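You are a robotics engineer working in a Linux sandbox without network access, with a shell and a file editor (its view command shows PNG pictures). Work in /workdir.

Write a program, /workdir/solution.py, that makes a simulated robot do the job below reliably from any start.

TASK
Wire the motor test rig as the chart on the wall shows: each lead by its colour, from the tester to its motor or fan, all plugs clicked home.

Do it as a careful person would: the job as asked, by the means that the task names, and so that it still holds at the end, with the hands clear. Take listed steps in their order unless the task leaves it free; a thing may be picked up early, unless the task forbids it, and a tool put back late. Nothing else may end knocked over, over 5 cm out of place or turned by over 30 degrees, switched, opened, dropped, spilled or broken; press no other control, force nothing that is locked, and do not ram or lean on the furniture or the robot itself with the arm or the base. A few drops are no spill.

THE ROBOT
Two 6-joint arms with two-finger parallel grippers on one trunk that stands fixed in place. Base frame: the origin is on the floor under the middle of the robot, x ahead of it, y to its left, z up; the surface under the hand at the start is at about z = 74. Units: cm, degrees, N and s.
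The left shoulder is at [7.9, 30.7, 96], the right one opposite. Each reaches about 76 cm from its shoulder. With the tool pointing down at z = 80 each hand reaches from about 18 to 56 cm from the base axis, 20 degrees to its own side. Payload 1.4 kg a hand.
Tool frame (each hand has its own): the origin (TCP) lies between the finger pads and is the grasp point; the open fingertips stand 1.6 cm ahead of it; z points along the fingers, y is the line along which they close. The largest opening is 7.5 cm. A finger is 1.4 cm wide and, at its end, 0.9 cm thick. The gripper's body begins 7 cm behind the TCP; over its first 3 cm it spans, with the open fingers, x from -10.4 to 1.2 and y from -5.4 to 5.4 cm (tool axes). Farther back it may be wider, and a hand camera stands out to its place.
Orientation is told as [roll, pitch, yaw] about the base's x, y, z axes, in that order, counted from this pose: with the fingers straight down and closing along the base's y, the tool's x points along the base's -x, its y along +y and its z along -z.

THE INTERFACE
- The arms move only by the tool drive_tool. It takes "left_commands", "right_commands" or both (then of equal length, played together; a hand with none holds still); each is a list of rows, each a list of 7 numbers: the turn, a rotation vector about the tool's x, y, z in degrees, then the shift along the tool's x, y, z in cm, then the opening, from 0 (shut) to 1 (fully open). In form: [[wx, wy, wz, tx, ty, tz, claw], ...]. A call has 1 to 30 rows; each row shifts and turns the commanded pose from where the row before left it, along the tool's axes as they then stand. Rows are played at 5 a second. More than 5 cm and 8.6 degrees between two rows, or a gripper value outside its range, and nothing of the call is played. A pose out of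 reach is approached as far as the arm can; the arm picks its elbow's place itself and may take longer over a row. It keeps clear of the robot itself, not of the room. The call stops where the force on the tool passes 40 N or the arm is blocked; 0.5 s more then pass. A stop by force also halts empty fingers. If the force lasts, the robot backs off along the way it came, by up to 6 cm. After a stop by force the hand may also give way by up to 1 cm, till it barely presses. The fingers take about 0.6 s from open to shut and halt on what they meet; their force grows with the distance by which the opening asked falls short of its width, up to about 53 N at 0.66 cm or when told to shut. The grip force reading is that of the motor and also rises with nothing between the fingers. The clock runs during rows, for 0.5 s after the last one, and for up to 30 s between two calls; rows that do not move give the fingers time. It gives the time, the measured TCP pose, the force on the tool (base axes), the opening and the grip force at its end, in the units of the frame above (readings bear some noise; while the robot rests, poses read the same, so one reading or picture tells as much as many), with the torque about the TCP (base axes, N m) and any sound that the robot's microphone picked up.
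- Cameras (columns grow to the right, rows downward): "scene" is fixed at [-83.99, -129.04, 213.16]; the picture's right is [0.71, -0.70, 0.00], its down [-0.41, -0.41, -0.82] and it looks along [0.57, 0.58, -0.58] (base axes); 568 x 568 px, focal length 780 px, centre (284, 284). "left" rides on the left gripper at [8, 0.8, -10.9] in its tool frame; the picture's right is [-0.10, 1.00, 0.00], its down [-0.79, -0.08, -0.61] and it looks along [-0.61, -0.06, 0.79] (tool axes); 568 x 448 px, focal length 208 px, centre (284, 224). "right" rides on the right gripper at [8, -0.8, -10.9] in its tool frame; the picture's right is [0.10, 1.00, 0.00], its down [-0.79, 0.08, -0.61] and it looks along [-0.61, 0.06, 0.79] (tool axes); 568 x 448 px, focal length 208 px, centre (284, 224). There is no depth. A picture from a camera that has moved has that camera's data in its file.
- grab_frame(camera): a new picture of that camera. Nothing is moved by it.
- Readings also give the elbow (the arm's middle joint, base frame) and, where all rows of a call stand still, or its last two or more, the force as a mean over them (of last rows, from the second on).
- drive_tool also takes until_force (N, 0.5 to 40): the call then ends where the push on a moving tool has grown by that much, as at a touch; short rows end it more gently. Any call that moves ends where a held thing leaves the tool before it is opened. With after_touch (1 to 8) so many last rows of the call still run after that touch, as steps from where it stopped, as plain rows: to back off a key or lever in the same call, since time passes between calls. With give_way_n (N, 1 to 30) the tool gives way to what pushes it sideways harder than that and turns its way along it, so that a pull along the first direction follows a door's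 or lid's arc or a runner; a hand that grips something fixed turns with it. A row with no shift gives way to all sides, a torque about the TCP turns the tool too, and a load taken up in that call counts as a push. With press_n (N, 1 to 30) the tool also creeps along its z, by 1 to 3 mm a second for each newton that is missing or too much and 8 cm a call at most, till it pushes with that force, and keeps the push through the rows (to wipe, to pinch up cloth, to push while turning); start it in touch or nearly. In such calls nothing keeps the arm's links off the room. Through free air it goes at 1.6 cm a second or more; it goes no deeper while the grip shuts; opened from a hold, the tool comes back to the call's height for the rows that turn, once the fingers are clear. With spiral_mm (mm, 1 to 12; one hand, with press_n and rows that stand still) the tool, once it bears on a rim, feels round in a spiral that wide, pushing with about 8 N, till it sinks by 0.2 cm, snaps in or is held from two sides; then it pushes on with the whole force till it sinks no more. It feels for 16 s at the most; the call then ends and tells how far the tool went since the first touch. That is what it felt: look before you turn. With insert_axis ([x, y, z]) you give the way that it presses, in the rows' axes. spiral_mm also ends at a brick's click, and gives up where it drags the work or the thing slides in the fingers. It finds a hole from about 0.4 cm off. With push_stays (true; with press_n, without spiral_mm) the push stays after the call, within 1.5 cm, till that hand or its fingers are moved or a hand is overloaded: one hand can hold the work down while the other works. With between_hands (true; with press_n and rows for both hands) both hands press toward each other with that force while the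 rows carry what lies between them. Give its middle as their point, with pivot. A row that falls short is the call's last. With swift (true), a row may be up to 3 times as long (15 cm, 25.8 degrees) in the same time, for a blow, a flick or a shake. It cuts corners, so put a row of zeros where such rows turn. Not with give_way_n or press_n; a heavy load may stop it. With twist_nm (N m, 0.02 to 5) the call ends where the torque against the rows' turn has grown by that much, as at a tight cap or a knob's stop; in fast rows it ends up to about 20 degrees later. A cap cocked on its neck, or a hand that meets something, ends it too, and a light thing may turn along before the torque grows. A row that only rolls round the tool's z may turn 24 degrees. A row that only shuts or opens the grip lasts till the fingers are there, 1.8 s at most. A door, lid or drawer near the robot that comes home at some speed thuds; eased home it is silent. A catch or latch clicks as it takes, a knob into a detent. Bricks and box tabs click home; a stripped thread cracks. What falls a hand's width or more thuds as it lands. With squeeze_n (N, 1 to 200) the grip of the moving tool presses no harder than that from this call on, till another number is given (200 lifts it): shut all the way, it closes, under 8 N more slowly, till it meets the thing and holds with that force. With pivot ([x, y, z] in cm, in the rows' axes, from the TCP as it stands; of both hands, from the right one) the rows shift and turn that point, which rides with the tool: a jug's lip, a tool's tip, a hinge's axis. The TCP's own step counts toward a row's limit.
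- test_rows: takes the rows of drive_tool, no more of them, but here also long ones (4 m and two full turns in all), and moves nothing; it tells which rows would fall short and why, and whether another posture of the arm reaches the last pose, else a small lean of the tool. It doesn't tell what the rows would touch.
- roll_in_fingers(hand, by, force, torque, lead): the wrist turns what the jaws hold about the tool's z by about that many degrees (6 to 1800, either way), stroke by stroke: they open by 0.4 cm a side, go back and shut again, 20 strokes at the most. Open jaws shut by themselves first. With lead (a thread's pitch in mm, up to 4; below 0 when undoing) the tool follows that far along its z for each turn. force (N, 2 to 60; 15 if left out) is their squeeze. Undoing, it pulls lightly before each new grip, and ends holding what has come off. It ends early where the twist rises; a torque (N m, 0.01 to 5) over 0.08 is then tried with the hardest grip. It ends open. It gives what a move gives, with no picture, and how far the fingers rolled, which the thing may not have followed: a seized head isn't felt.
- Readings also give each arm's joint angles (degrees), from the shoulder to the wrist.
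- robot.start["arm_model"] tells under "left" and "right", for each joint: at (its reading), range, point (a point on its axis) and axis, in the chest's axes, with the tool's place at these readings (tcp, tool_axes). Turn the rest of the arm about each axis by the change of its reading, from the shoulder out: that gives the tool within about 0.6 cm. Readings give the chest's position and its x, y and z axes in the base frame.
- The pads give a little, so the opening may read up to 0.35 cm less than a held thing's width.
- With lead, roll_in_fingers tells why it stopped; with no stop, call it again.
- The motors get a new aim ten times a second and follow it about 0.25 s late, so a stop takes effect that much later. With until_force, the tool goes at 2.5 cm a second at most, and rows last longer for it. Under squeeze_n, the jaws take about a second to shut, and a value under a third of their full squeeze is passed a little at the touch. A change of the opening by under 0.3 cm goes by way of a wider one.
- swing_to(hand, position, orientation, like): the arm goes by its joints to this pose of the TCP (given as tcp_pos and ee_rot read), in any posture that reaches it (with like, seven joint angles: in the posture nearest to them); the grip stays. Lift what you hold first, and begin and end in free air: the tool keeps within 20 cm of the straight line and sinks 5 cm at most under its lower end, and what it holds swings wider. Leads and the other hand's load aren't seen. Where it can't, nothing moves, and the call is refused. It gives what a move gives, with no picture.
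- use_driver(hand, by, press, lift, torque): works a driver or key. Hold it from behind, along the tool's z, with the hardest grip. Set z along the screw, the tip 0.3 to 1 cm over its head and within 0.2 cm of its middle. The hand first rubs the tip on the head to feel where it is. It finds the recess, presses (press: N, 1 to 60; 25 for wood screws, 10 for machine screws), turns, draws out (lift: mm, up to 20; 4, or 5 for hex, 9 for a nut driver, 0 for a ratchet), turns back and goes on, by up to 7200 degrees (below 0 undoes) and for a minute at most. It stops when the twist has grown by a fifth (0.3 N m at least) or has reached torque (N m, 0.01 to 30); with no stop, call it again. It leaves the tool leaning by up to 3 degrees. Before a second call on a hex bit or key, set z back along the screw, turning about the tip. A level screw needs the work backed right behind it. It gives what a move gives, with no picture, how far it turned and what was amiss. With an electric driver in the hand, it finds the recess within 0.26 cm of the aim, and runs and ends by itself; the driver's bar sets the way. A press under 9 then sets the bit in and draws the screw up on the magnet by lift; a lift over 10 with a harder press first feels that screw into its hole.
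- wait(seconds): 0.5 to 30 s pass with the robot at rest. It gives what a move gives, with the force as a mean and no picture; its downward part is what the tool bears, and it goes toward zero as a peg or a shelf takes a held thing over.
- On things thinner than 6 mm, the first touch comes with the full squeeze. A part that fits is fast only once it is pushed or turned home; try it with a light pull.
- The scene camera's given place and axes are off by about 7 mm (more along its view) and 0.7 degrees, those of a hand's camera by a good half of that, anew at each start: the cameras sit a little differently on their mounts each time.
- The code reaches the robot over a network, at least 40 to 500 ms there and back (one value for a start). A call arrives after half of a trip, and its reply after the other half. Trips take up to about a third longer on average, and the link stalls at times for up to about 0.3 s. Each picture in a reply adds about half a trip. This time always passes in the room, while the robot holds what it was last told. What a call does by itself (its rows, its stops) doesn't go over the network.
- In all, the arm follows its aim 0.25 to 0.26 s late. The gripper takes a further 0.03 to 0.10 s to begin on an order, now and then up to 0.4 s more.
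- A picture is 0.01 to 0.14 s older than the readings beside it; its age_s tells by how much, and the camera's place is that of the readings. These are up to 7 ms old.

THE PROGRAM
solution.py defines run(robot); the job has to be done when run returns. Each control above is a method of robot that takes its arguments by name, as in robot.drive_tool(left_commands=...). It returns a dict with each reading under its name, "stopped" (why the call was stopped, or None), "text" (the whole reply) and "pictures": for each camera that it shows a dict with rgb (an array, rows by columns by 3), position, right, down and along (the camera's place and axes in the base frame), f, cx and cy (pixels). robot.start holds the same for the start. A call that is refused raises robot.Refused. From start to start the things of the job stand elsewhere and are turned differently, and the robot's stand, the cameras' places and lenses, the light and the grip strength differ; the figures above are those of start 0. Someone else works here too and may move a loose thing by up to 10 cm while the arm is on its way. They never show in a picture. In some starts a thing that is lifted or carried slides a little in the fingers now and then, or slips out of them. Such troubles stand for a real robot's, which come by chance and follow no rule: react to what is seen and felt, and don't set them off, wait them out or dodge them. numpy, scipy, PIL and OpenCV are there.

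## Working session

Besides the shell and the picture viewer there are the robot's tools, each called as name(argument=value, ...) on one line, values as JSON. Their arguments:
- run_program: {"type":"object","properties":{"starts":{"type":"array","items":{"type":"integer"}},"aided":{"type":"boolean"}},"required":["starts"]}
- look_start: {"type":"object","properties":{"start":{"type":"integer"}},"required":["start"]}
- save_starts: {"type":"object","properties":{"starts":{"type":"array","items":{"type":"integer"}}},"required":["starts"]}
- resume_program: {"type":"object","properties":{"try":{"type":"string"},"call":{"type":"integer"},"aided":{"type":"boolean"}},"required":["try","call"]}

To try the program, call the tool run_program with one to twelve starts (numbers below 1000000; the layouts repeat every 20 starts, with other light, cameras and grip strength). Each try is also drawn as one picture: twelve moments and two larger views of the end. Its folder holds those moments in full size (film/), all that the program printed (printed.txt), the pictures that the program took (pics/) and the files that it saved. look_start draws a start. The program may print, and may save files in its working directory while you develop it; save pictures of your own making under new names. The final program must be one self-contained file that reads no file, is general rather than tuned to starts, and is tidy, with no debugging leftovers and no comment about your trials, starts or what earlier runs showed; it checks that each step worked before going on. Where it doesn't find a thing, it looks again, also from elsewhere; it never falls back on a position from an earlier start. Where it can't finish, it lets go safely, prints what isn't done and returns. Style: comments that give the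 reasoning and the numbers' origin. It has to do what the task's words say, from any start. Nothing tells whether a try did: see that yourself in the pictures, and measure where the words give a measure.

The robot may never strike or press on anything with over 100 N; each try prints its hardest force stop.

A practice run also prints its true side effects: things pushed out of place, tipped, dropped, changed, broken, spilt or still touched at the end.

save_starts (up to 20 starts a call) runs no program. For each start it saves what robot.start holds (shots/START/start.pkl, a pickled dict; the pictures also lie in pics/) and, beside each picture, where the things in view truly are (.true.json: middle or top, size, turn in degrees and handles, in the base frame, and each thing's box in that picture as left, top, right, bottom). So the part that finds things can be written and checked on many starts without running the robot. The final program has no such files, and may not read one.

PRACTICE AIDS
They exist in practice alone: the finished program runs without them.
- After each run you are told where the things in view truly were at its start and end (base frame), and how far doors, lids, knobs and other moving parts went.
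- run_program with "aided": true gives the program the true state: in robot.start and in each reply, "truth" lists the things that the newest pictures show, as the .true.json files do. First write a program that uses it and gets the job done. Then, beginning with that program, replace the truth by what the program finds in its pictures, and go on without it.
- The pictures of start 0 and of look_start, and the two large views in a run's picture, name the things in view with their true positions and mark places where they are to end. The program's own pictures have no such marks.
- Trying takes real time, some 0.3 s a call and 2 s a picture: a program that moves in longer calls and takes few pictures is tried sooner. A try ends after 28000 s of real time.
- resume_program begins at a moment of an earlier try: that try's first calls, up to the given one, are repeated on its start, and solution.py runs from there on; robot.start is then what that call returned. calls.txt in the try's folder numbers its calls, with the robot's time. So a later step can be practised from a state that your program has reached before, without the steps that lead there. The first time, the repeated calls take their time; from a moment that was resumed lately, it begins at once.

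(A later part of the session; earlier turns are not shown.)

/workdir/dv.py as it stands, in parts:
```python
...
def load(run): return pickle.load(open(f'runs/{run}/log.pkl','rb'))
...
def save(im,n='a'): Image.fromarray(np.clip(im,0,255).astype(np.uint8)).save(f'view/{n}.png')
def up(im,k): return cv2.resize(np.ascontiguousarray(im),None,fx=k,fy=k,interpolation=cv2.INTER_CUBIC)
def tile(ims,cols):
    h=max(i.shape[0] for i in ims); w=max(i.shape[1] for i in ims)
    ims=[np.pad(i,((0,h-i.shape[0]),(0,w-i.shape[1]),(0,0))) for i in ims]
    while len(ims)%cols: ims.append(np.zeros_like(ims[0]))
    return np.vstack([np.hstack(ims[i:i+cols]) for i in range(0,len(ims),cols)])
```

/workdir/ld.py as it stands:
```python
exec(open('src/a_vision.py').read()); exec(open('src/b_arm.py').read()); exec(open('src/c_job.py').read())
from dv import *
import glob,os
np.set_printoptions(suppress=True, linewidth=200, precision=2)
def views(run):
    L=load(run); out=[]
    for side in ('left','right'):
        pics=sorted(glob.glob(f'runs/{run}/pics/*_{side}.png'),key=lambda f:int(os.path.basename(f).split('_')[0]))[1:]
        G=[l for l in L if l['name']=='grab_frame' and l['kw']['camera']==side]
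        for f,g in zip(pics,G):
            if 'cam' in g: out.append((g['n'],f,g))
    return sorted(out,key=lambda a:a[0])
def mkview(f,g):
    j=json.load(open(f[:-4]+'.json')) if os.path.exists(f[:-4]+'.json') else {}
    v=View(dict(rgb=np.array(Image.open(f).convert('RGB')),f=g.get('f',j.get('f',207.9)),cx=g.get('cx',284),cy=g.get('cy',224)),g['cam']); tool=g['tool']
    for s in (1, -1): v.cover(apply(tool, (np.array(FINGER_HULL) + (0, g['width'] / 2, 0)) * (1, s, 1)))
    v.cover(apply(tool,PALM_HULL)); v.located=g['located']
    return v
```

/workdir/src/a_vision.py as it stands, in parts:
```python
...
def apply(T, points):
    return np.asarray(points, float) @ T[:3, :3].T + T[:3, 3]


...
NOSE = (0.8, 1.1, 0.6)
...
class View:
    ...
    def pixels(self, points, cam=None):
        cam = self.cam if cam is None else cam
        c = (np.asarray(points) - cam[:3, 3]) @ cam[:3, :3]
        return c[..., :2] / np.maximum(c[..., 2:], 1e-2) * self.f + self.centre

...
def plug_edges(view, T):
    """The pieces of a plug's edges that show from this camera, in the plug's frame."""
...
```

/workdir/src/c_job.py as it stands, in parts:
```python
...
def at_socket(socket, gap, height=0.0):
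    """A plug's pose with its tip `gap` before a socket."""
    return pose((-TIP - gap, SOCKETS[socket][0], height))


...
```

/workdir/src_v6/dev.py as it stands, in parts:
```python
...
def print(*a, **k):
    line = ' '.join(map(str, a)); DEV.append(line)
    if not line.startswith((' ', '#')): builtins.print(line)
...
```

```bash
cd /workdir; sed -n 400,770p src/a_vision.py; cat src/dev.py
```

```text
    for (m0, d0), (m1, d1) in itertools.combinations(found, 2):
        slope = (d1 - d0) / (m1[1] - m0[1])
        fits = [(m, d) for m, d in found if np.linalg.norm(d0 + slope * (m[1] - m0[1]) - d) < 0.4 + 0.15 * reach]
        if np.linalg.norm(slope) < 0.1 + 0.03 * reach and len(fits) > len(agreed):
            agreed = fits
    return [(view.pixels(m + d), m, np.eye(2) / 0.15) for m, d in agreed]


def exact_marks(view, filled):
    """The same to a fraction of a pixel, for each label and empty socket: the patch is
    explained by the drawing, its slopes (the shift), its blur and an uneven light."""
    marks = []
    for socket, part in itertools.product(SOCKETS, ("label", "mouth")):
        seen = None if part == "mouth" and socket in filled else print_at(view, socket, part, 0.65)
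        if seen is None:
            continue
        middle, size, model = seen
        patch, ok = view.front_patch(middle, model.shape, PRINT_PITCH)
        if ok.mean() < 0.3 or model[ok].std() < 0.5 * model.std():
            continue
        down, right = np.gradient(model, PRINT_PITCH)
        rows, columns = np.indices(model.shape) * PRINT_PITCH
        A = np.stack([model, right, down, cv2.Laplacian(model, -1), 1 + 0 * model, rows, columns], -1)[ok]
        w = np.ones(len(A))
        for _ in range(3):
            normal = A.T @ (A * w[:, None]) + 1e-6 * np.eye(7)
            x = np.linalg.solve(normal, A.T @ (patch[ok] * w))
            rest = patch[ok] - A @ x
            w = 1 / (1 + (rest / (3.7 * np.median(abs(rest)) + 0.03 * abs(x[0]) + 1e-3)) ** 2)
        if x[0] <= 0 or (A[:, :3] @ x[:3]).std() < 1.3 * rest.std():
            continue  # covered by a cable, or drowned in a reflection
        # Some six camera pixels share their noise; a twelfth of a pixel remains at best.
        spread = (np.linalg.inv(normal)[1:3, 1:3] * 6 * (rest.std() / x[0] * size / PRINT_PITCH) ** 2
                  + np.eye(2) * (size / 12) ** 2)
        marks.append((view.pixels(middle + [0, *x[1:3] / x[0]]), middle,
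                      np.linalg.cholesky(np.linalg.inv(spread)).T))
    return marks


def locate(view, spread, reach, filled=(), start=(0,) * 6):
    """Corrects view.cam by the rig's labels. `spread` is the covariance of its error.
    Gives the correction, its covariance and the number of marks that agree, or None."""
    expected, x = view.cam, np.array(start, float)
    stages = [lambda r=r: rough_marks(view, r) for r in ([reach, 1.0] if reach > 1 else [reach])]
    for stage in stages + [lambda: exact_marks(view, filled)] * 3:
        view.cam = expected @ from_step(x)
        marks = stage()
        if len(marks) < 2:
            continue
        uv, places, weights = map(np.array, zip(*marks))

        def misses(step):
            off = view.on_plane(uv, 0, 0.0, expected @ from_step(step)) - places
            return np.einsum("nij,nj->ni", weights, off[:, 1:]).ravel()

        x, left, trust = robust_fit(misses, x, spread, np.ones(2 * len(marks)), 2.5, group=2)
    agreeing = int((trust > 0.4).sum()) if len(marks) >= 2 else 0
    view.located = agreeing >= 3 and agreeing >= 0.6 * len(marks)
    view.cam = expected @ from_step(x) if view.located else expected
    return (x, left, agreeing) if view.located else None


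# --------------------------------------------------------------------------
# Plugs
# --------------------------------------------------------------------------


def plug_edges(view, T):
    """The pieces of a plug's edges that show from this camera, in the plug's frame."""
    eye, seen = apply(inv(T), view.eye), []
    for part in PLUG_PARTS:
        facing = part.faces[:, :3] @ eye + part.faces[:, 3] > 0
        pieces = [np.zeros((0, 2, 3))]
        for a, b, i, j in part.edges:
            if facing[i] != facing[j] or (facing[i] and part.creased):
                length = np.linalg.norm(np.diff(view.pixels(apply(T, part.corners[[a, b]])), axis=0))
                # A crease shows at the middle of the rounding, inside the sharp corner.
                inward = 0.025 * (part.faces[i, :3] + part.faces[j, :3]) * (facing[i] == facing[j])
                if length > 1.5:
                    pieces.append(split(*(part.corners[[a, b]] - inward), int(np.clip(round(length / 4), 1, 12))))
        pieces = np.vstack(pieces)
        for other in PLUG_PARTS + (CABLE_START,):
            if other is not part:
                pieces = pieces[~(other.hides(pieces[:, 0], eye) | other.hides(pieces[:, 1], eye))]
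        seen.append(pieces)
    return np.vstack(seen)


def fit_plug(view, T, spread, start=(0,) * 6):
    """Moves a plug's pose till its edges lie on the picture's. `spread` tells how far it
    may go (cm and degrees, own axes). Gives the pose and the share of edges that fit."""
    x = np.array(start, float)
    for reach in (2.5, 2, 1.5):
        now = T @ from_step(x)
        pieces = plug_edges(view, now)
        if len(pieces) < 6:
            return T, 0.0
        uv, normal, clear = find_edges(view, view.pixels(apply(now, pieces)), reach)
        middles = pieces.mean(1)
        x, _, trust = robust_fit(lambda s: ((view.pixels(apply(T @ from_step(s), middles)) - uv) * normal).sum(1),
                                 x, np.diag(np.square(spread)), clear / 0.4 ** 2, 0.35 * reach)
    return T @ from_step(x), float((clear * trust).mean())


def colour_match(view, colour, poses, slack=0.0):
    """Which of these poses, all at one place, best shows as a body of this colour with a white
    nose and a black boot, shifted by up to `slack` cm: its misfit (0: perfect, 1: nothing
    there), the pixel that its middle then has, and the pose."""
    middle, per_cm = view.pixels(poses[0][:3, 3]), view.f / max(view.depth(poses[0][:3, 3]), 3)
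    zoom = min(1, 7 / per_cm)   # 7 pixels a centimetre are enough
    ring = 0.3 * per_cm * zoom  # a rim round the plug must be free of it
    corners = (view.pixels(np.array([apply(T, PLUG_CORNERS) for T in poses])) - middle) * zoom
    half = int(min(np.abs(corners).max() + ring, 30)) + 2
    size, white, slack = 2 * half + 1, 255 * (colour == "white"), int(np.ceil(slack * per_cm * zoom))
    drawings = []
    for T, points in zip(poses, np.round((((corners + half + 0.5) * 3 - 0.5) * 4).clip(-8000, 8000)).astype(np.int32)):
        body, nose, boot = map(cv2.convexHull, np.split(points, (8, 16)))
        parts = [(nose, (white, 255, 0, 255)), (body, (255, white, 0, 255)), (boot, (0, 0, 255, 255))]
        fine = np.zeros((3 * size, 3 * size, 4), np.uint8)  # the three colours, and what counts
        cv2.polylines(fine, [body, nose, boot], True, (0, 0, 0, 255), max(1, int(6 * ring)), shift=2)
        for hull, paint in parts[::-1 if apply(inv(T), view.eye)[0] > 0 else 1]:
            cv2.fillConvexPoly(fine, hull, paint, shift=2)
        drawings.append(cv2.resize(fine, (size, size), interpolation=cv2.INTER_AREA))
    drawings = np.float32(drawings).transpose(0, 3, 1, 2) / 255
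    model = drawings[:, :3].reshape(len(poses), -1)
    weight = (drawings[:, 3:] * np.float32([1, 0.6, 0.6])[:, None, None]).reshape(len(poses), -1)
    uv = middle + (np.dstack(np.indices((size + 2 * slack,) * 2)[::-1]) - half - slack) / zoom
    patch = np.dstack([view.sample(view.likeness[name], uv, cv2.INTER_LINEAR) for name in (colour, "white", "dark")])
    shown = np.lib.stride_tricks.sliding_window_view(patch, (size, size), (0, 1)).reshape(-1, model.shape[1])
    misfit = 1 + (shown ** 2 @ weight.T - 2 * (shown @ (weight * model).T)) / (weight * model ** 2).sum(1)
    row, column, best = np.unravel_index(misfit.argmin(), (2 * slack + 1, 2 * slack + 1, len(poses)))
    return float(misfit.min()), middle + (np.array([column, row]) - slack) / zoom, poses[best]


class Plug:
    """A plug as seen: its colour, pose and how well it matched (good from about 0.2 up)."""

    def __init__(self, colour, T, score):
        self.colour, self.T, self.score = colour, T, score

    @property
    def place(self):
        return self.T[:3, 3]

    @property
    def on_side(self):
        return abs(self.T[2, 1]) > abs(self.T[2, 2])


# Roll and pitch in which a plug is looked for: flat or on its side, else propped up by a cable.
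LYING = ((0, 0), (90, 0))
PROPPED = ((0, 20), (90, 20), (0, -15), (45, 20), (-45, 20), (0, 45), (90, 45))
CLEAR_DIP = 6.0  # a picture tells a plug's dip to some 3 degrees; twice that is surely there


def match_plug(view, colour, uv, roll, pitch):
    """The plug that best fits the picture near this pixel, resting on the mat in about this attitude."""
    height = MAT_Z - apply(pose(roll=roll, pitch=pitch), PLUG_CORNERS)[:, 2].min()
    place = view.on_plane(uv, 2, height)
    misfit, uv, T = colour_match(view, colour, [pose(place, roll, pitch, yaw) for yaw in range(0, 360, 15)], 0.8)
    T = shifted(T, view.on_plane(uv, 2, height) - place)
    if misfit > 0.7:
        return Plug(colour, T, -misfit)
    turns = (12, 12, 12) if (roll, pitch) in PROPPED else (3, 12, 3) if roll else (3, 3, 12)
    T, fit = fit_plug(view, T, (0.6, 0.6, 0.6, *turns))
    return Plug(colour, T, fit - colour_match(view, colour, [T])[0])


def find_plugs(view, colour, count=2, near=None):
    """The plugs of this colour that lie on the bench, the clearest first. `count` are expected;
    with `near`, within 2.5 cm of that place."""
    ground = view.on_plane(np.dstack(np.indices(view.grey.shape)[::-1]), 2, LYING_Z)
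    depth = view.depth(ground)
    bench = (depth > 3) & (depth < 55) & (ground[..., 0] < 0.5) & (ground[..., 0] > -45) & (view.free > 0)
    # Plugs are where the colour is thicker than a cable (radius 0.2) can be.
    blob = ((view.likeness[colour] > 0.5) & bench).astype(np.uint8)
    radius = cv2.distanceTransform(blob, cv2.DIST_L2, 5) * depth / view.f
    cores, number = ndimage.label(radius > 0.42)
    found = []
    for core in (cores == k for k in range(1, number + 1)):
        place = np.average(ground[core], 0, radius[core] ** 4)
        if radius[core].max() < 1.8 and (near is None or np.linalg.norm((place - near)[:2]) < 2.5):
            uv = view.pixels(place)
            found.append((max((match_plug(view, colour, uv, *attitude) for attitude in LYING), key=score), uv))
    plugs = []
    for rank, (plug, uv) in enumerate(sorted(found, key=lambda pair: -pair[0].score)):
        if rank < count and -0.8 < plug.score < 0.35 and np.linalg.norm(plug.place - view.eye) < 28:
            propped = max((match_plug(view, colour, uv, *attitude) for attitude in PROPPED), key=score)
            plug = propped if propped.score > plug.score + 0.06 else plug
        if plug.score > 0 and view.inside(view.pixels(plug.place), 6):
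            plugs.append(plug)
    return distinct(plugs, 1.4)


def score(plug):
    return plug.score


def distinct(plugs, apart):
    """The plugs by falling score, without those that repeat a better one."""
    plugs = sorted(plugs, key=score, reverse=True)
    return [plug for k, plug in enumerate(plugs)
            if all(np.linalg.norm(plug.place - better.place) > apart for better in plugs[:k])]


def follow_plug(view, plug, spread):
    """A plug that was seen a moment ago, in a new view; None if it is gone. In the hand's
    shadow white looks like any grey, so that plug is known by its edges alone."""
    _, uv, _ = colour_match(view, plug.colour, [plug.T], 0.6)
    ray = np.r_[(uv - view.centre) / view.f, 1]
    centred = shifted(plug.T, apply(view.cam, ray * view.depth(plug.place)) - plug.place)
    T, fit = max((fit_plug(view, plug.T, spread, to_step(inv(plug.T) @ start)) for start in (plug.T, centred)),
                 key=lambda result: result[1])
    coloured = plug.colour == "white" or colour_share(view, plug.colour, T) > 0.25
    return Plug(plug.colour, T, fit) if fit > 0.3 and coloured else None


def triangulate(plug, sightings):
    """The plug, moved to where the lines of sight (eye, place) meet. One picture tells the line
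    to 0.8 mm, but the distance only to 4 mm, as bright plugs look larger and dark ones smaller.
    That the plug rests on the mat, or a little over it, settles what the lines leave open."""
    resting = MAT_Z + (-(PLUG_CORNERS @ plug.T[2, :3]).min() if abs(dip(plug.T)) > CLEAR_DIP
                       else BODY[2 - plug.on_side] / 2)
    weights, places = [np.diag([0, 0, 1 / 0.2 ** 2])], [(0, 0, resting)]
    for eye, place in sightings:
        along = (place - eye) / np.linalg.norm(place - eye)
        weights.append((np.eye(3) - np.outer(along, along)) / 0.08 ** 2)
        places.append(place)
    place = np.linalg.solve(sum(weights), np.einsum("nij,nj->i", weights, places))
    return Plug(plug.colour, shifted(plug.T, place - plug.place), plug.score)


def colour_share(view, colour, T):
    """How much of the body's outline at pose T is filled with this colour."""
    inner = np.array(list(itertools.product(np.linspace(-0.42, 0.42, 5), repeat=3))) * BODY
    return view.sample(view.likeness[colour], view.pixels(apply(T, inner))[None], cv2.INTER_LINEAR).mean()


# --------------------------------------------------------------------------
# Cables
# --------------------------------------------------------------------------


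class Bench:
    """The bench from above, each place from the nearest view: where each lead's cable shows."""

    PITCH = 0.1
    PLACES = np.stack(np.meshgrid(np.arange(-30, -0.5, PITCH), np.arange(-46, 48, PITCH), MAT_Z + CABLE / 2,
                                  indexing="ij"), -1)[:, :, 0]
    # A thin cable blurs with the mat, but the way in which it shifts the mat's colour stays.
    # These are its angles in the plane of (red - green, yellow - blue).
    HUES = {"red": (-20, 45), "yellow": (50, 105), "green": (120, 190), "blue": (210, 285)}

    def __init__(self, views, plugs, older=None):
        """What these views don't show is kept from the `older` map."""
        self.views, self.plugs = views, plugs
        self.masks = {colour: older.masks[colour].copy() if older else np.zeros(self.PLACES.shape[:2], np.uint8)
                      for colour in COLOURS}
        nearest = np.full(self.PLACES.shape[:2], 45.0)  # farther off, a cable is under two pixels wide
        for view in views:
            uv, distance = view.pixels(self.PLACES), np.linalg.norm(self.PLACES - view.eye, axis=2)
            better = (distance < nearest) & view.inside(uv) & (view.sample(view.free, uv, cv2.INTER_NEAREST) > 0)
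            nearest[better] = distance[better]
            rgb = view.sample(view.rgb, uv, cv2.INTER_LINEAR)
            r, g, b = cv2.split(np.log((rgb + 8.0) / (cv2.medianBlur(rgb, 39) + 8.0)))  # 39: over twice a plug
            shift = r - g + 1j * ((r + g) / 2 - b)
            strength = {colour: abs(shift) * ((np.angle(shift, deg=True) - low) % 360 < high - low)
                        for colour, (low, high) in self.HUES.items()}
            strength["white"] = 1.7 * np.min([r, g, b], 0)
            for plug in plugs:
                for colour, part in ((plug.colour, PLUG_ROOM), ("white", PLUG_PARTS[1])):
                    outline = view.on_plane(view.pixels(apply(plug.T, part.corners)), 2, MAT_Z + CABLE / 2)
                    hull = cv2.convexHull(np.array(self.cells(outline)[::-1], np.int32).T.copy())
                    cv2.fillConvexPoly(strength[colour], hull, 0)
                    cv2.polylines(strength[colour], [hull], True, 0, 4)
            for colour, s in strength.items():  # half the peak is where a blurred line truly ends
                self.masks[colour][better] = ((s > 0.22) & (s > 0.45 * cv2.dilate(s, np.ones((7, 7)))))[better]
        self.fresh = nearest < 45
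        self.seen = self.fresh | (older.seen if older else False)

    def cells(self, points):
        cells = np.round((points - self.PLACES[0, 0])[:, :2] / self.PITCH).astype(int)
        return tuple(cells.clip(0, np.subtract(self.PLACES.shape[:2], 1)).T)

    def taken(self, points, colours=COLOURS):
        """The share of these places on the bench that leads of these colours take up."""
        return np.max([self.masks[colour][self.cells(points)] for colour in colours], 0).mean()

    def hanging(self, points, colours):
        """The same for places in the air, by the nearest view that shows most of them.
        The white noses of the plugs that lie there don't count."""
        for view in sorted(self.views, key=lambda view: np.linalg.norm(view.eye - points.mean(0))):
            uv = view.pixels(points)[None]
            seen = view.inside(uv) & (view.sample(view.free, uv, cv2.INTER_NEAREST) > 0)
            if colours and seen.mean() > 0.7:
                shown = {colour: view.sample(view.likeness[colour], uv, cv2.INTER_LINEAR) > 0.3 for colour in COLOURS}
                for plug in self.plugs:
                    nose = apply(plug.T, (HALF + NOSE[0] / 2, 0, 0))
                    shown["white"] &= np.linalg.norm(view.on_plane(uv, 2, nose[2]) - nose, axis=2) > 1.5
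                return np.max([shown[colour] for colour in colours], 0)[seen].mean()
        return 0.0

    def pieces(self, colour):
        """The parts of a lead's cable that were just seen, without specks."""
        labels, count = ndimage.label(self.masks[colour] & self.fresh, np.ones((3, 3)))
        sizes = np.bincount(labels.ravel()) * self.PITCH ** 2
        return [(labels == k).astype(np.uint8) for k in range(1, count + 1) if sizes[k] > 0.6]

    def stacked(self):
        """(upper, lower) for leads that cross: the upper one shows in a break of the lower."""
        disc = cv2.getStructuringElement(cv2.MORPH_ELLIPSE, (2 * round(1.1 / self.PITCH) + 1,) * 2)
        pieces, shown = {colour: self.pieces(colour) for colour in COLOURS}, Counter()
        for lower in COLOURS:
            breaks = sum(cv2.dilate(piece, disc) for piece in pieces[lower]) > 1
            for upper in set(COLOURS) - {lower}:
                shown[upper, lower] = np.sum(breaks * sum(pieces[upper])) * self.PITCH ** 2
        return {pair for pair, size in shown.items() if size > 0.15 + shown[pair[::-1]]}

    def cable(self, colour):
        """Poses along a lead's cable, a centimetre apart, with x along it and toward the rig."""
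        points = self.PLACES[sum(self.pieces(colour), 0 * self.masks[colour]) > 0]
        found = []
        for point in points[::7]:
            near = points[np.linalg.norm(points - point, axis=1) < 1.3]
            (across, along), axes = np.linalg.eigh(np.cov(near[:, :2].T) if len(near) > 5 else np.eye(2))
            middle = near.mean(0)
            if across < 0.05 and along > 0.4 and all(np.linalg.norm(middle - T[:3, 3]) > 1 for T in found):
                found.append(pose(middle, yaw=np.degrees(np.arctan(axes[1, 1] / (axes[0, 1] or 1e-9)))))
        return found


# --------------------------------------------------------------------------
# The chart
# --------------------------------------------------------------------------


def read_chart(view):
    """The lead colour of each of the chart's rows, or None.

    Each row has a level bar in its lead's colour, with a caption over it, from the tester's
    socket to the load of the same name. The four dyed bars are found by colour. The white one
    fills the gap that they leave in the even spacing; with no gap it is the last if a caption
    stands under the lowest dyed bar, else the first."""
    step = 0.15
    y, z = np.meshgrid(np.arange(40, -40, -step), np.arange(42, -8, -step))
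    uv = view.pixels(np.stack([0 * y + WALL_X, y, z], -1))
    seen = view.inside(uv) & (view.on_plane(uv, 0, 0.0)[..., 2] > RIG_TOP)  # lower rays show the rig
    dyed = [colour for colour in COLOURS if colour != "white"]
    bars = np.array([cv2.blur(view.sample(view.likeness[colour], uv, cv2.INTER_LINEAR) * seen, (7, 3))
                     for colour in dyed])
    columns = np.flatnonzero((bars.max(1) > 0.25).all(0))
    if len(columns) * step < 8:  # less might miss the captions
        return None
    rows = bars.argmax(1)[:, columns]
    middle = np.median(rows, 1)
    gaps = np.diff(np.sort(middle))
    spacing = np.median(gaps)
    if not 2 < spacing * step < 7 or abs(gaps / spacing - np.round(gaps / spacing)).max() > 0.25:
        return None
    slots = np.round((middle - middle.min()) / spacing).astype(int)
    if slots.max() == 3:
        strokes = cv2.blur(abs(cv2.Sobel(view.sample(view.grey, uv), -1, 1, 0)), (1, 5))
        lettering = strokes[(rows + round(0.55 * spacing)).clip(0, len(z) - 1), columns].mean(1)
        share = lettering[slots == 3][0] / np.median(lettering[slots < 3])
        if 0.35 < share < 0.55:
            return None
        slots += share < 0.5
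    if slots.max() > 4 or len(set(slots)) < 4:
        return None
    named = dict(zip(slots, dyed))
    return {channel: named.get(slot, "white") for slot, channel in enumerate(CHANNELS)}


# ---- development only ----
import pickle, time, traceback
np.set_printoptions(suppress=True, linewidth=200, precision=2, legacy='1.25')
LOG = []
import builtins
DEV = []
def print(*a, **k):
    line = ' '.join(map(str, a)); DEV.append(line)
    if not line.startswith((' ', '#')): builtins.print(line)
class Spy:
    def __init__(s, robot): s.r = robot; s.start = robot.start; s.Refused = robot.Refused; s.n = 0; s.truth = robot.start.get('truth'); s.t=0; s.said=set()
    def __getattr__(s, name):
        f = getattr(s.r, name)
        def call(**kw):
            s.n += 1
            r = f(**kw)
            if r.get('truth') and name == 'grab_frame': s.truth = r['truth']
            s.t = r.get('t', s.t)
            extra = [l for l in r['text'].split('\n') if not l.startswith(('left_', 'right_', 'chest', 't:', 'taken', 'left joints allow', 'right joints allow', 'every row', ' stops so', 'stops so', 'force stops')) and 'stops so far' not in l[:30] and l not in s.said]; s.said |= {l for l in extra if 'hardest' in l}
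            if extra: print('   #%d' % s.n, 'TEST' * (name == 'test_rows'), ' | '.join(extra)[:110 if name == 'test_rows' else 330])
            LOG.append(dict(n=s.n, name=name, kw=kw, r={k: v for k, v in r.items() if k != 'pictures'}))
            return r
        return call
def show(T): return '%s %s' % (T[:3, 3].round(2), Rotation.from_matrix(T[:3, :3]).as_euler('xyz', degrees=True).round(1))
JOB = [None]
def tp(colour, near):
    job = JOB[0]; robot = job.arms[0].robot
    c = [(np.linalg.norm(apply(inv(job.estimate.rig), t['centre']) - near), t) for t in robot.truth or [] if t['name'] == colour + ' plug']
    if not c: return ''
    t = min(c, key=lambda a: a[0])[1]
    return 'TRUE %s yaw %.0f tilt %s' % (t['centre'], t['yaw'] + 90 - job.estimate.x[3], t.get('tilt'))
def fmt(a):
    if isinstance(a, Grasp): return '<%s %s lean %s back %.1f turn %s>' % (a.arm.side, fmt(a.plug), a.lean, a.back, a.turn)
    if isinstance(a, Plug): return '%s %s s%.2f' % (a.colour, show(a.T), a.score)
    if isinstance(a, Arm): return a.side
    if isinstance(a, View): return ''
    if isinstance(a, np.ndarray) and a.shape == (4, 4): return show(a)
    if isinstance(a, list): return '[%d]' % len(a) if a and isinstance(a[0], View) else '[' + ', '.join(map(fmt, a)) + ']'
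    return str(a)
def trace(cls, name, before=False, after=None):
    f = getattr(cls, name)
    def g(self, *a, **k):
        robot = JOB[0].arms[0].robot
        if before: print('#%d t%.0f %s' % (robot.n, robot.t, name), *map(fmt, a))
        r = f(self, *a, **k)
        if after: print('  #%d %s ->' % (robot.n, name), after(self, r, *a))
        return r
    setattr(cls, name, g)
_look = Arm.look
def look(self, *a, **k):
    before = self.tool
    v = _look(self, *a, **k)
    LOG[-1].update(side=self.side, cam=v.cam, tool=self.tool, mount=self.mount, width=self.width, x=self.estimate.x.copy(), located=v.located, filled=set(a[0]) if a else set(), held=a[1] if len(a) > 1 else None)
    d = to_step(inv(before) @ self.tool); R = before[:3, :3]
    if not v.located or np.abs(d[:3]).max() > .35: print('   #%d look %s %s tool' % (self.robot.n, self.side[0], 'ok' if v.located else 'NOT LOCATED'), show(self.tool @ DOWN), 'corr', R @ d[:3], (R @ d[3:]).round(1))
    return v
Arm.look = look
_follow = follow_plug
def follow_plug(view, plug, spread):
    r = _follow(view, plug, spread); a = JOB[0].active
    LOG[-1].update(prior=plug.T, colour=plug.colour, found=r and r.T)
    print('   #%d follow' % a.robot.n, fmt(r), r and 'share %.2f rel %s' % (colour_share(view, r.colour, r.T), apply(inv(level(r.T)), a.tool[:3, 3])), tp(plug.colour, plug.place))
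    return r
GR = hold(PLUGGING_LEAN, PLUGGING_BACK, LOW)
trace(Job, 'begin', after=lambda s, r: (s.chart, s.estimate.x[:4]))
def short(p): return '%s(%.0f,%.0f,%.0f%s s%.1f)' % (p.colour[0], *p.place[:2], heading(p.T), ' SIDE' * bool(p.on_side), p.score)
def surveyed(s, r, cs, most):
    b = s.bench; n = s.arms[0].robot.n
    if b.views:
        im = np.zeros(b.PLACES.shape[:2] + (3,), np.uint8); im[b.seen] = 50
        for c, col in zip(COLOURS, [(0, 0, 255), (0, 200, 0), (255, 60, 60), (0, 255, 255), (255, 255, 255)]):
            im[b.masks[c] > 0] = col
            for p in s.loose[c]: cv2.polylines(im, [np.array(b.cells(apply(p.T, [(-1.1, -.8, 0), (1.1, -.8, 0), (1.9, 0, 0), (1.1, .8, 0), (-1.1, .8, 0)]))[::-1], np.int32).T.copy()], True, col, 2)
        cv2.imwrite('map_%03d.png' % n, im[::-1, ::-1])
    return '%d views ' % len(b.views) + ' '.join(short(p) for c in cs for p in s.loose[c])
trace(Job, 'survey', after=surveyed)
_first = first_move
def first_move(leads, done, caught, under, middle):
    t = time.process_time(); r = _first(leads, done, caught, under, middle)
    print('  #%d plan ->' % JOB[0].arms[0].robot.n, r, 'caught', ' '.join(a[0] + b[0] + '_' * ((a, b) in under) for a, b in sorted(caught)), 'awkward', ''.join(c[0] for c in leads if leads[c].awkward), '%.0fs' % (time.process_time() - t))
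    return r
def listed(name):
    f = getattr(Job, name)
    def g(self, *a):
        ways = sorted(f(self, *a), key=lambda w: w[0])
        print('   ways', name[8:], ' | '.join('%.1f %s y%.0f l%s %s' % (c, g.arm.side[0], g.plug.place[1], g.lean, ''.join(map(str, goal))[:8] if name == 'ways_to_plug' else '') for c, g, _, goal in ways[:4] if c < 50))
        return ways
    setattr(Job, name, g)
listed('ways_to_plug'); listed('ways_to_hoist'); listed('ways_to_shift')
trace(Job, 'hoist', True); trace(Job, 'plug_in', True); trace(Job, 'shift', True); trace(Job, 'tug', True, lambda s, r, g, p: g.arm.width); trace(Job, 'inspect', True)
trace(Job, 'pick', after=lambda s, r, g: 'held %s width %s' % (show(hold(g.lean, g.back, LOW) @ s.held[1]), g.arm.width))
trace(Job, 'arc', after=lambda s, r, *a: r and 'top %.0f end %s' % (max(T[2, 3] for T in r), show(r[-1])))
trace(Job, 'check_hold', after=lambda s, r, a, h: 'held %s plug %s %s' % (show(GR @ s.held[1]), show(a.tool @ s.held[1]), tp(s.held[0], (a.tool @ s.held[1])[:3, 3])))
trace(Arm, 'press', after=lambda a, r, *_: '%s tip %s' % (r, JOB[0].held and apply(a.tool @ JOB[0].held[1], (TIP, 0, 0))))
def seat_info(s, r, view, socket):
    colour, home = s.chart[socket[1]], at_socket(socket, -NOSE[0])
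    return socket, r, view.located, [(round(T[0, 3] - home[0, 3], 2), round(f, 2), round(float(colour_share(view, colour, T)), 2)) for T, f in (fit_plug(view, home, [0.6, 0.1, 0.05, 1, 1, 2], (x, 0, 0, 0, 0, 0)) for x in (0, -0.5))]
trace(Job, 'seated', after=seat_info)
trace(Arm, 'calibrate', after=lambda s, r: (s.calibrated, to_step(inv(s.given_mount) @ s.mount)))
_init = Job.__init__
def init(self, robot): JOB[0] = self; _init(self, robot)
Job.__init__ = init
_run = run
def run(robot):
    t = time.time()
    try: _run(Spy(robot))
    finally:
        pickle.dump(LOG, open('log.pkl', 'wb')); print('rig', JOB[0].estimate.x[:4], 'real %.0f cpu %.0f' % (time.time() - t, time.process_time())); open('dev.txt', 'w').write('\n'.join(DEV) + '\n')
```

```bash
cd /workdir; cat pl.py; ls runs | tail -5; cat lf.sh f.sh ps.py
```

```text
import sys,re,glob,pickle,numpy as np
from collections import Counter
np.set_printoptions(suppress=True,precision=1,linewidth=200)
C=Counter()
for r in sys.argv[1:]:
  for d in sorted(glob.glob(f'runs/{r}_start*')):
    L={e['n']:e for e in pickle.load(open(d+'/log.pkl','rb'))}
    for l in open(d+'/dev.txt'):
        m=re.search(r"#(\d+) check_hold",l)
        if m: n0=int(m[1])
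        m=re.search(r"#(\d+) press -> (\w+) tip \[(.*?)\]",l)
        if m:
            n=int(m[1]); calls=[L[k] for k in range(n0+2,n+1)]; side='left' if 'left_commands' in calls[0]['kw'] else 'right'
            level=len(calls)-2; stop=any(c['r']['stopped'] for c in calls)
            back=np.array(calls[-1]['kw'][side+'_commands'])[:,:6].sum(0)
            F=[c['r'][side+'_wrist_force'][0] for c in calls]
            C[m[2],level,stop]+=1
            tip=float(m[3].split()[0])
            if level>=4 or tip<-0.3: print(d[5:],n,side[0],m[2],level,'stop'*stop,'back %.1f cm %.0f deg'%(np.linalg.norm(back[3:]),np.linalg.norm(back[:3])),'tip',tip,np.array(F))
print(sorted(C.items()))
022_start132
022_start133
022_start137
022_start153
022_start157
#!/bin/bash
grep -E "^#|lead:|plan|press ->|heard: (pop|thud)|blocked|force on|hardest" $(ls runs/$1/dev.txt runs/$1/printed.txt 2>/dev/null | head -1) | sed -E 's/, \{.*//; s/, set\(\)//; s/ +/ /g; s/\[ /[/g; s/ lean/ l/; s/ back [-0-9.]+//; s/ turn 0//; s/([0-9])\.[0-9]*/\1/g; s/survey -> //; s/ s0//; s/ t[0-9]+ / /; s/ tip.*//; s/ \(the readings.*//' | cut -c1-${2:-110} | awk '{ if ($0 ~ /press -> True/) {printf " OK"} else if ($0 ~ /press -> False/) {printf " no"} else if ($0 ~ /plan ->/) {sub(/.*plan -> /,""); printf "\nPLAN %s", $0} else if ($0 ~ /lead:/) {sub(/.*lead:/,""); printf " !!%s", $0} else if ($0 ~ /^ #/) {printf " {%s}", $0} else {printf "\n  %s", $0} }'; echo
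f () 
{ 
    awk -v a=$2 -v b=$3 '{ if (match($0,/#[0-9]+/)) n=substr($0,RSTART+1,RLENGTH-1)+0; if (n>=a && n<=b) print }' $(ls runs/$1/dev.txt runs/$1/printed.txt 2>/dev/null | head -1) | sed -E 's/ +/ /g; s/\[ /[/g; s/ \]/]/g; s/share [0-9.]+ //' | cut -c1-190
}
import sys,re,glob,os,numpy as np
np.set_printoptions(suppress=True,precision=2,linewidth=200)
S={("tester","X"):7.41,("tester","Y"):3.7,("tester","Z"):0,("tester","E"):-3.7,("tester","FAN"):-7.41,("load","X"):22.24,("load","Y"):14.78,("load","Z"):-14.76,("load","E"):-21.31,("load","FAN"):-27.87}
rows=[]
for r in sys.argv[1:]:
  for d in sorted(glob.glob(f'runs/{r}_start*')):
    p=d+'/dev.txt' if os.path.exists(d+'/dev.txt') else d+'/printed.txt'
    for l in open(p):
        m=re.search(r"#(\d+) t\d+ plug_in <(\w+) (\w+).*> \('(\w+)', '(\w+)'\)",l)
        if m: arm,col,sock=m[2],m[3],(m[4],m[5]); k=0
        m=re.search(r"check_hold -> held \[(.*?)\] \[(.*?)\] plug \[(.*?)\] \[(.*?)\]",l)
        if m: held,hr,pl,pr=[np.array(x.split(),float) for x in m.groups()]
        m=re.search(r"#(\d+) press -> (\w+) tip \[(.*?)\]",l)
        if m:
            tip=np.array(m[3].split(),float)
            y0=pl[1]+1.9*np.radians(pr[2])-S[sock]; z0=pl[2]-1.9*np.radians(pr[1])
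            rows.append((d[5:],m[1],arm[0],sock,k,m[2]=='True',y0,z0,tip[0],tip[1]-S[sock],tip[2],held[1],hr[2],col)); k+=1
for arm in 'lr':
  for sock in S:
    R=[r for r in rows if r[2]==arm and r[3]==sock]
    if not R: continue
    ok=[r for r in R if r[5]]
    print(arm,sock,'first ok %d/%d'%(sum(r[5] for r in R if r[4]==0),sum(r[4]==0 for r in R)),'seated y',np.array([r[9] for r in ok]),'fails y0/y1',[(round(float(r[6]),2),round(float(r[9]),2),round(float(r[8]),1)) for r in R if not r[5]])
for arm in 'lr':
    ok=[r for r in rows if r[2]==arm and r[5]]
    print(arm,'y0',np.mean([r[6] for r in ok]).round(2),np.std([r[6] for r in ok]).round(2),'y1',np.mean([r[9] for r in ok]).round(2),np.std([r[9] for r in ok]).round(2),'z1',np.mean([r[10] for r in ok]).round(2),'held y',np.mean([r[11] for r in ok]).round(2),'yaw',np.mean([r[12] for r in ok]).round(2))
```

```bash
cd /workdir; cat > pl2.py <<'EOF'
import sys,re,glob,pickle,numpy as np
for r in sys.argv[1:]:
  for d in sorted(glob.glob(f'runs/{r}_start*')):
    L={e['n']:e for e in pickle.load(open(d+'/log.pkl','rb'))}
    out=[]
    for l in open(d+'/dev.txt'):
        m=re.search(r"#(\d+) t\d+ plug_in <(\w+) (\w+).*> \('(\w+)', '(\w+)'\)",l)
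        if m: sock=m[2][0]+m[4][0]+m[5][0]
        m=re.search(r"#(\d+) check_hold",l)
        if m: n0=int(m[1])
        m=re.search(r"#(\d+) press -> (\w+) tip \[(.*?)\]",l)
        if m:
            n=int(m[1]); level=n-n0-3
            out.append(sock+(str(level) if m[2]=='True' else '-'))
    print(d[5:],' '.join(out))
EOF
python3 pl2.py 020 021 022
```

```text
020_start20 rlZ1 rtZ3 rtE3 rlE- rlE0 ltY3 rlY2 llX- llX3 ltX2 rtF3 rlF- rlF- rlF- rlF- rlF3
020_start25 rtF2 rlF1 rlZ2 rtZ3 ltE2 rlE1 llY1 ltY1 llX1 ltX2
020_start29 rtF3 rlF3 rlZ3 rtZ3 ltE1 rlE1 ltY1 llY1 llX2 ltX1
020_start31 rlF2 rtF3 rlZ2 rtZ3 ltE2 rlE1 ltY3 llY1 ltX1 llX3
020_start32 rtF3 rlF1 rlZ2 rtZ2 ltE2 rlE1 ltY2 llY3 llX1 ltX3
020_start33 rlZ1 rtX2 llX3 llY2 ltY2 rtZ2 rtE1 rlE1 rtF3 rlF1
020_start34 rtF3 rlF3 rlZ3 rtZ2 ltE2 rlE1 ltY1 llY2 llX1 ltX1
020_start35 rtE3 rlE2 rtF2 rlF2 ltY2 llY1 llX4 ltX- ltX0 rlZ3 rtZ2
020_start36 ltF2 rlF1 rlZ1 rtZ2 ltE2 rlE1 ltY1 llY2 llX2 ltX1
020_start37 rtF2 rlF2 rlZ3 rtZ3 ltE1 rlE- rlE3 llY3 ltY2 llX2 ltX1 llX1
020_start38 rtF3 rlF3 rlZ2 rtZ2 ltE2 rlE1 ltY2 llY1 llX1 ltX2
020_start39 rlE1 rlZ3 rtZ2 rtF2 rlF1 ltY1 llY1 ltX1 llX1
021_start100 rlZ2 rtZ2 rtE2 rlE2 rlF2 rtF4 ltY2 llY2 rlX- rlX- rlX- rlX- rtX2 llX1
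021_start101 rtF2 rlF4 rlZ3 rtZ2 ltE2 rlE1 ltY1 llY2 llX1 ltX1
021_start105 ltE2 rlE1 rlZ3 rtZ3 ltF2 rlF1 ltY2 llY1 llX2 ltX1
021_start108 rlF- rlF- rlF- rlF- rtF2 rlF3 rtE1 rlE1 ltY2 llY2 llX1 ltX1 rlZ2 rtZ- rtZ- rtZ- rtZ- rtZ2
021_start109 rtF2 rlF2 rlZ2 rtZ2 ltE2 rlE1 ltY1 llY1 llX2 ltX1
021_start113 rtZ2 rlZ1 rlF1 rtF1 rtE2 rlE1 llX1 ltX1 llY3 ltY2
021_start114 rlZ1 rtZ2 rlF2 rtF2 ltE2 rlE- rlE3 ltY1 llY1 llX2 ltX1
021_start115 rlZ2 rtZ2 rlE- rlE- rlE- rlE- rlE- rlE- rlE- rlE- rtE3 rlE3 rtF3 rlF1 ltY1 llY2 llX2 ltX1
021_start116 rtF3 rlF2 ltE2 rlE1 ltY1 llY3 llX2 ltX1 rlZ4 rtZ3
021_start117 rtF2 rlF1 rlZ3 rtZ2 ltE2 rlE1 ltY2 llY2 ltX3 llX2
021_start118 rlZ3 rtZ3 rtF3 rlF1 ltE2 rlE2 ltY2 llY1 llX2 ltX2
021_start119 rlZ1 rtZ3 rtF3 rlF1 ltE1 rlE3 ltY1 llY2 llX1 ltX1
022_start122 rtZ3 llZ1 rtE- rtE4 rlE- rlE- rlE- rlE- rlE3 ltY2 llY1 llX3 ltX2 rlF1 rtF3 rlE4
022_start123 rtE3 rlE2 rlZ4 rtZ- rtZ2 rtF4 rlF2 ltY3 llY2 ltX3 llX2
022_start124 rtF2 rlF2 rlZ1 rtZ2 ltE1 rlE1 ltY2 llY1 llX1 ltX2
022_start126 rlF1 rtF1 rlZ2 rtZ2 ltE2 rlE1 ltY2 llY2 ltX2 llX2
022_start127 rtF3 rlF- rlF4 rlZ2 rtZ3 rtE2 rlE2 ltY2 llY2 llX3 ltX- ltX3
022_start130 rlF2 rtF2 ltE2 rlE1 ltY2 llY1 llX2 ltX1 rlZ2 rtZ3
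022_start131 rtZ2 rlZ1 rtE2 rlE2 ltY3 llY1 ltX1 llX2 rtF2 rlF3
022_start132 rlF- rlF4 rtF3 rlZ2 rtZ3 ltE2 rlE1 ltY2 llY2 llX1 ltX3
022_start133 rtZ1 rlZ2 rlF- rlF- rlF- rlF- rlF2 rtF3 rtE2 rlE0 ltX2 llX1 llY1 ltY2
022_start137 ltF1 rlF1 rlZ1 rtZ2 ltE2 rlE1 ltY2 llY1 llX2 ltX1
022_start153 rlZ2 rtZ2 rtF3 rlF1 rtE1 rlE1 rtY1 llY1 llX1 ltX1
022_start157 ltF2 rlF1 rlZ1 rtZ2 ltE2 rlE- rlE3 ltY2 llY2 llX2 ltX1
```

```bash
cd /workdir; grep -n "seated\|inspect\|pop" runs/022_start122/dev.txt | cut -c1-200; grep -h "seated ->" runs/02[12]_start*/dev.txt | sed -E 's/.*\[\((-?[0-9.]+), ([0-9.]+), ([0-9.]+)\), \((-?[0-9.]+), ([0-9.]+), ([0-9.]+)\)\].*/\1 \2 \3 \4 \5 \6/' | awk '{x=($2>=$5)?$1:$4; printf "%.1f\n", x}' | sort -n | uniq -c
```

```text
244:#500 t834 inspect
246:  #503 seated -> (('load', 'X'), True, True, [(0.03, 0.48, 0.94), (-0.59, 0.32, 0.74)])
247:  #503 seated -> (('load', 'Y'), True, True, [(-0.05, 0.49, 0.98), (-0.1, 0.45, 0.98)])
248:  #505 seated -> (('tester', 'FAN'), True, True, [(0.02, 0.52, 0.94), (-0.49, 0.34, 0.76)])
249:  #505 seated -> (('tester', 'X'), True, True, [(0.04, 0.53, 0.97), (-0.54, 0.35, 0.78)])
250:  #505 seated -> (('tester', 'Y'), True, True, [(0.03, 0.53, 0.98), (-0.54, 0.35, 0.85)])
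251:  #505 seated -> (('tester', 'E'), True, True, [(-0.12, 0.49, 0.95), (-0.25, 0.43, 0.91)])
252:  #505 seated -> (('tester', 'Z'), True, True, [(-0.04, 0.48, 0.97), (-0.56, 0.32, 0.83)])
254:  #508 seated -> (('load', 'Z'), True, True, [(-0.15, 0.49, 0.96), (-0.17, 0.48, 0.96)])
255:  #508 seated -> (('load', 'E'), False, True, [(0.01, 0.34, 0.86), (-0.62, 0.6, 0.89)])
256:  #508 seated -> (('load', 'FAN'), True, True, [(-0.13, 0.59, 0.9), (-0.65, 0.33, 0.7)])
266:   #543  heard: pop
268:#545 t906 inspect
269:  #548 seated -> (('load', 'X'), True, True, [(0.03, 0.5, 0.93), (-0.59, 0.36, 0.74)])
270:  #548 seated -> (('load', 'Y'), True, True, [(-0.05, 0.49, 0.98), (-0.62, 0.31, 0.84)])
271:  #550 seated -> (('tester', 'FAN'), True, True, [(0.02, 0.52, 0.94), (-0.4, 0.33, 0.78)])
272:  #550 seated -> (('tester', 'X'), True, True, [(0.05, 0.53, 0.96), (-0.57, 0.35, 0.77)])
273:  #550 seated -> (('tester', 'Y'), True, True, [(0.02, 0.52, 0.98), (-0.5, 0.24, 0.86)])
274:  #550 seated -> (('tester', 'E'), True, True, [(-0.12, 0.49, 0.95), (-0.32, 0.45, 0.9)])
275:  #550 seated -> (('tester', 'Z'), True, True, [(-0.03, 0.45, 0.96), (-0.58, 0.32, 0.79)])
276:  #553 seated -> (('load', 'Z'), True, True, [(-0.13, 0.5, 0.96), (-0.14, 0.5, 0.96)])
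277:  #553 seated -> (('load', 'FAN'), True, True, [(-0.12, 0.6, 0.89), (-0.43, 0.39, 0.77)])
295:#580 t969 inspect
296:  #583 seated -> (('load', 'X'), True, True, [(0.04, 0.52, 0.94), (-0.59, 0.34, 0.74)])
297:  #583 seated -> (('load', 'Y'), True, True, [(-0.05, 0.5, 0.98), (-0.49, 0.28, 0.88)])
298:  #585 seated -> (('tester', 'FAN'), True, True, [(0.0, 0.53, 0.94), (-0.36, 0.34, 0.8)])
299:  #585 seated -> (('tester', 'X'), True, True, [(0.03, 0.54, 0.97), (-0.51, 0.36, 0.79)])
300:  #585 seated -> (('tester', 'Y'), True, True, [(0.01, 0.51, 0.98), (-0.56, 0.34, 0.84)])
301:  #585 seated -> (('tester', 'E'), True, True, [(-0.11, 0.48, 0.96), (-0.27, 0.43, 0.91)])
302:  #585 seated -> (('tester', 'Z'), True, True, [(-0.04, 0.48, 0.96), (-0.57, 0.36, 0.8)])
303:  #588 seated -> (('load', 'Z'), True, True, [(-0.13, 0.48, 0.96), (-0.16, 0.49, 0.96)])
304:  #588 seated -> (('load', 'E'), True, True, [(0.08, 0.48, 0.92), (-0.69, 0.32, 0.69)])
305:  #588 seated -> (('load', 'FAN'), True, True, [(-0.14, 0.57, 0.89), (-0.46, 0.4, 0.78)])
      1 -0.6
      2 -0.5
      4 -0.3
     14 -0.2
     84 -0.1
     53 -0.0
     79 0.0
     22 0.1
```

```bash
cd /workdir; grep "seated ->" runs/02[012]_start*/dev.txt | python3 -c "
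import sys,re
for l in sys.stdin:
    m=re.findall(r'\((-?[0-9.]+), ([0-9.]+), ([0-9.]+)\)',l)
    a=max(m,key=lambda t:float(t[1]))
    if float(a[0])<-0.24: print(l.strip()[:170])
"; . ./f.sh; f 022_start122 215 262 | head -40; ls runs/022_start122
```

```text
runs/020_start25/dev.txt:  #443 seated -> (('load', 'E'), True, True, [(-0.22, 0.55, 0.95), (-0.32, 0.66, 0.93)])
runs/020_start29/dev.txt:  #517 seated -> (('load', 'E'), True, True, [(-0.25, 0.56, 0.95), (-0.29, 0.62, 0.93)])
runs/020_start37/dev.txt:  #497 seated -> (('load', 'X'), False, True, [(-0.13, 0.26, 0.0), (-0.73, 0.32, 0.0)])
runs/021_start100/dev.txt:  #525 seated -> (('load', 'Y'), True, True, [(-0.26, 0.48, 0.99), (-0.29, 0.47, 0.98)])
runs/021_start114/dev.txt:  #415 seated -> (('load', 'E'), True, True, [(-0.11, 0.58, 0.93), (-0.46, 0.64, 0.9)])
runs/022_start122/dev.txt:  #508 seated -> (('load', 'E'), False, True, [(0.01, 0.34, 0.86), (-0.62, 0.6, 0.89)])
runs/022_start131/dev.txt:  #491 seated -> (('load', 'E'), True, True, [(-0.26, 0.44, 0.92), (-0.27, 0.43, 0.91)])
runs/022_start133/dev.txt:  #569 seated -> (('tester', 'FAN'), True, True, [(-0.17, 0.37, 0.93), (-0.32, 0.4, 0.9)])
runs/022_start153/dev.txt:  #624 seated -> (('load', 'Z'), True, True, [(-0.15, 0.4, 0.96), (-0.52, 0.44, 0.94)])
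runs/022_start157/dev.txt:  #448 seated -> (('load', 'X'), True, True, [(-0.2, 0.55, 0.94), (-0.31, 0.59, 0.93)])
 #215 look r ok tool [-7.48 8.9 5.85] [-0.4 -48.8 43.7] corr [-0.08 -0.14 -0.34] [-0.9 0.7 0.4]
 #215 follow yellow [-6.16 10.13 -3.36] [-0. 0.2 43.6] s0.58 rel [-1.81 0.01 9.2] 
 #215 follow yellow [-6.14 10.15 -3.37] [-0.2 0.2 43.6] s0.57 rel [-1.83 0.01 9.22] 
 #217 follow yellow [-5.91 10.42 -3.43] [0.5 -1.5 42.3] s0.64 rel [-2.24 -0.18 2.76] 
 #219 follow yellow [-6.22 10.17 -4.17] [0.4 -2.2 46.2] s0.34 rel [-1.88 -0.2 1.8] 
 #221 follow None None 
 #223 pick -> held [-0.09 0. -0.26] [0. 0.1 0.] width 1.49
 #224 arc -> top 26 end [-4.1 -21.31 2.] [0. 0. 0.]
 #227 look r ok tool [-5.72 -21.1 3.95] [1.2 -51. -0.9] corr [0.21 0.16 0.34] [0.8 -0.7 0.4]
 #227 check_hold -> held [-0.13 0.03 -0.1] [0.4 -0.5 -0.2] plug [-3.98 -21.06 2.86] [1.1 -1.4 -0.2] 
 #229 check_hold -> held [-0.1 0.02 -0.09] [0.2 -0.3 -0.1] plug [-3.07 -21.31 0.13] [-0.1 0.2 0.2] 
 #231 check_hold -> held [-0.1 0.02 -0.1] [0.3 -0.5 -0.1] plug [-2.42 -21.33 0.31] [0.1 -0.4 -0.] 
 #238 stopped in row 11 (right hand): the arm was blocked (hand on something outside); the commanded pose is now the measured one
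 #239 press -> False tip [0.9 -21.38 -0.13]
 #241 check_hold -> held [-0.09 -0.01 0.1] [-0.2 0.4 0.1] plug [-2.78 -21.63 0.98] [-0.3 -1.5 0.1] 
 #243 check_hold -> held [-0.1 0.01 -0.07] [-0.2 -0.3 -0.] plug [-3.01 -21.33 0.62] [0.1 -1.3 -0.6] 
 #245 check_hold -> held [-0.09 -0. -0.08] [-0.4 -0.4 0.1] plug [-2.59 -21.04 0.6] [-0.1 -0.5 0.3] 
 #252 stopped in row 10 (right hand): the arm was blocked (hand on something outside); the commanded pose is now the measured one
 #253 press -> False tip [0.59 -21.19 -0.07]
 #255 check_hold -> held [-0.09 -0. 0.12] [-0.4 0.1 0.1] plug [-2.75 -21.54 0.86] [0.2 -1.8 -0.3] 
 #257 check_hold -> held [-0.09 0. -0.05] [-0. 0.1 0.] plug [-3.06 -21.05 0.48] [0.3 -0.5 -0.2] 
 #259 check_hold -> held [-0.08 -0. -0.03] [-0.5 0.3 0.1] plug [-2.55 -20.89 0.62] [-0.3 -0.2 -0.] 
calls.txt
dev.txt
film
film.png
log.pkl
map_014.png
map_043.png
map_076.png
map_096.png
map_131.png
map_161.png
map_211.png
map_296.png
map_329.png
map_360.png
map_390.png
map_423.png
map_450.png
map_474.png
map_519.png
map_535.png
map_555.png
pics
printed.txt
solution.py
```

```bash
cd /workdir; cat sv.py; ls runs/022_start122/pics | tail -20
```

```text
# usage: sv.py run crop scale n1 n2 ... : show looks, upright
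import sys
exec(open('ld.py').read())
run,crop,sc=sys.argv[1:4]; ns=list(map(int,sys.argv[4:])); sc=float(sc)
V={n:(f,g) for n,f,g in views(run)}
ims=[]
for n in ns:
    f,g=V[n]; im=np.array(Image.open(f).convert('RGB'))
    if crop!='-':
        x0,y0,x1,y1=map(int,crop.split(',')); im=im[y0:y1,x0:x1]
    im=up(im[::-1,::-1],sc); cv2.putText(im,str(n),(3,14),0,0.5,(255,255,0),1); ims.append(im)
save(tile(ims,max(1,1600//ims[0].shape[1])))
608_right.json
608_right.png
611_right.json
611_right.png
613_right.json
613_right.png
615_right.json
615_right.png
621_right.json
621_right.png
623_right.json
623_right.png
625_right.json
625_right.png
637_left.json
637_left.png
639_left.json
639_left.png
642_right.json
642_right.png
```

```bash
cd /workdir; cat ld.py; cat > si.py <<'EOF'
import sys
exec(open('ld.py').read())
ims=[]
for run,n,sock in [('022_start122',508,('load','E')),('022_start122',588,('load','E')),('021_start114',415,('load','E')),('022_start153',624,('load','Z')),('020_start25',443,('load','E')),('022_start122',508,('load','Z'))]:
    V={k:(f,g) for k,f,g in views(run)}
    f,g=V[n]; im=np.array(Image.open(f).convert('RGB'))
    pic=json.load(open(f[:-4]+'.json')); 
    v=mkview(f,g) if 'mkview' in globals() else None
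    print(g.keys()); break
EOF
python3 si.py
```

```text
exec(open('src/a_vision.py').read()); exec(open('src/b_arm.py').read()); exec(open('src/c_job.py').read())
from dv import *
import glob,os
np.set_printoptions(suppress=True, linewidth=200, precision=2)
def views(run):
    L=load(run); out=[]
    for side in ('left','right'):
        pics=sorted(glob.glob(f'runs/{run}/pics/*_{side}.png'),key=lambda f:int(os.path.basename(f).split('_')[0]))[1:]
        G=[l for l in L if l['name']=='grab_frame' and l['kw']['camera']==side]
        for f,g in zip(pics,G):
            if 'cam' in g: out.append((g['n'],f,g))
    return sorted(out,key=lambda a:a[0])
def mkview(f,g):
    j=json.load(open(f[:-4]+'.json')) if os.path.exists(f[:-4]+'.json') else {}
    v=View(dict(rgb=np.array(Image.open(f).convert('RGB')),f=g.get('f',j.get('f',207.9)),cx=g.get('cx',284),cy=g.get('cy',224)),g['cam']); tool=g['tool']
    for s in (1, -1): v.cover(apply(tool, (np.array(FINGER_HULL) + (0, g['width'] / 2, 0)) * (1, s, 1)))
    v.cover(apply(tool,PALM_HULL)); v.located=g['located']
    return v
dict_keys(['n', 'name', 'kw', 'r', 'side', 'cam', 'tool', 'mount', 'width', 'x', 'located', 'filled', 'held'])
```

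```bash
cd /workdir; cat > si.py <<'EOF'
import sys
exec(open('ld.py').read())
ims=[]
for run,n,sock in [('022_start122',508,('load','E')),('022_start122',588,('load','E')),('021_start114',415,('load','E')),('022_start153',624,('load','Z')),('020_start25',443,('load','E')),('022_start122',508,('load','Z'))]:
    V={k:(f,g) for k,f,g in views(run)}
    f,g=V[n]; v=mkview(f,g)
    home=at_socket(sock,-NOSE[0]); c=v.pixels(home[:3,3]).round().astype(int)
    x0,y0=c-40; S=6
    im=up(v.rgb[y0:y0+80,x0:x0+80],S).copy()
    for p in plug_edges(v,home):
        a,b=((v.pixels(apply(home,p))-(x0,y0)+0.5)*S).astype(int)
        cv2.circle(im,tuple(((a+b)//2).tolist()),1,(255,0,255),-1)
    im=im[::-1,::-1].copy(); cv2.putText(im,f'{run} {n}',(3,14),0,0.5,(255,255,0),1); ims.append(im)
save(tile(ims,3))
EOF
python3 si.py
```

```text
Traceback (most recent call last):
  File "/workdir/si.py", line 6, in <module>
    f,g=V[n]; v=mkview(f,g)
        ~^^^
KeyError: 443
```

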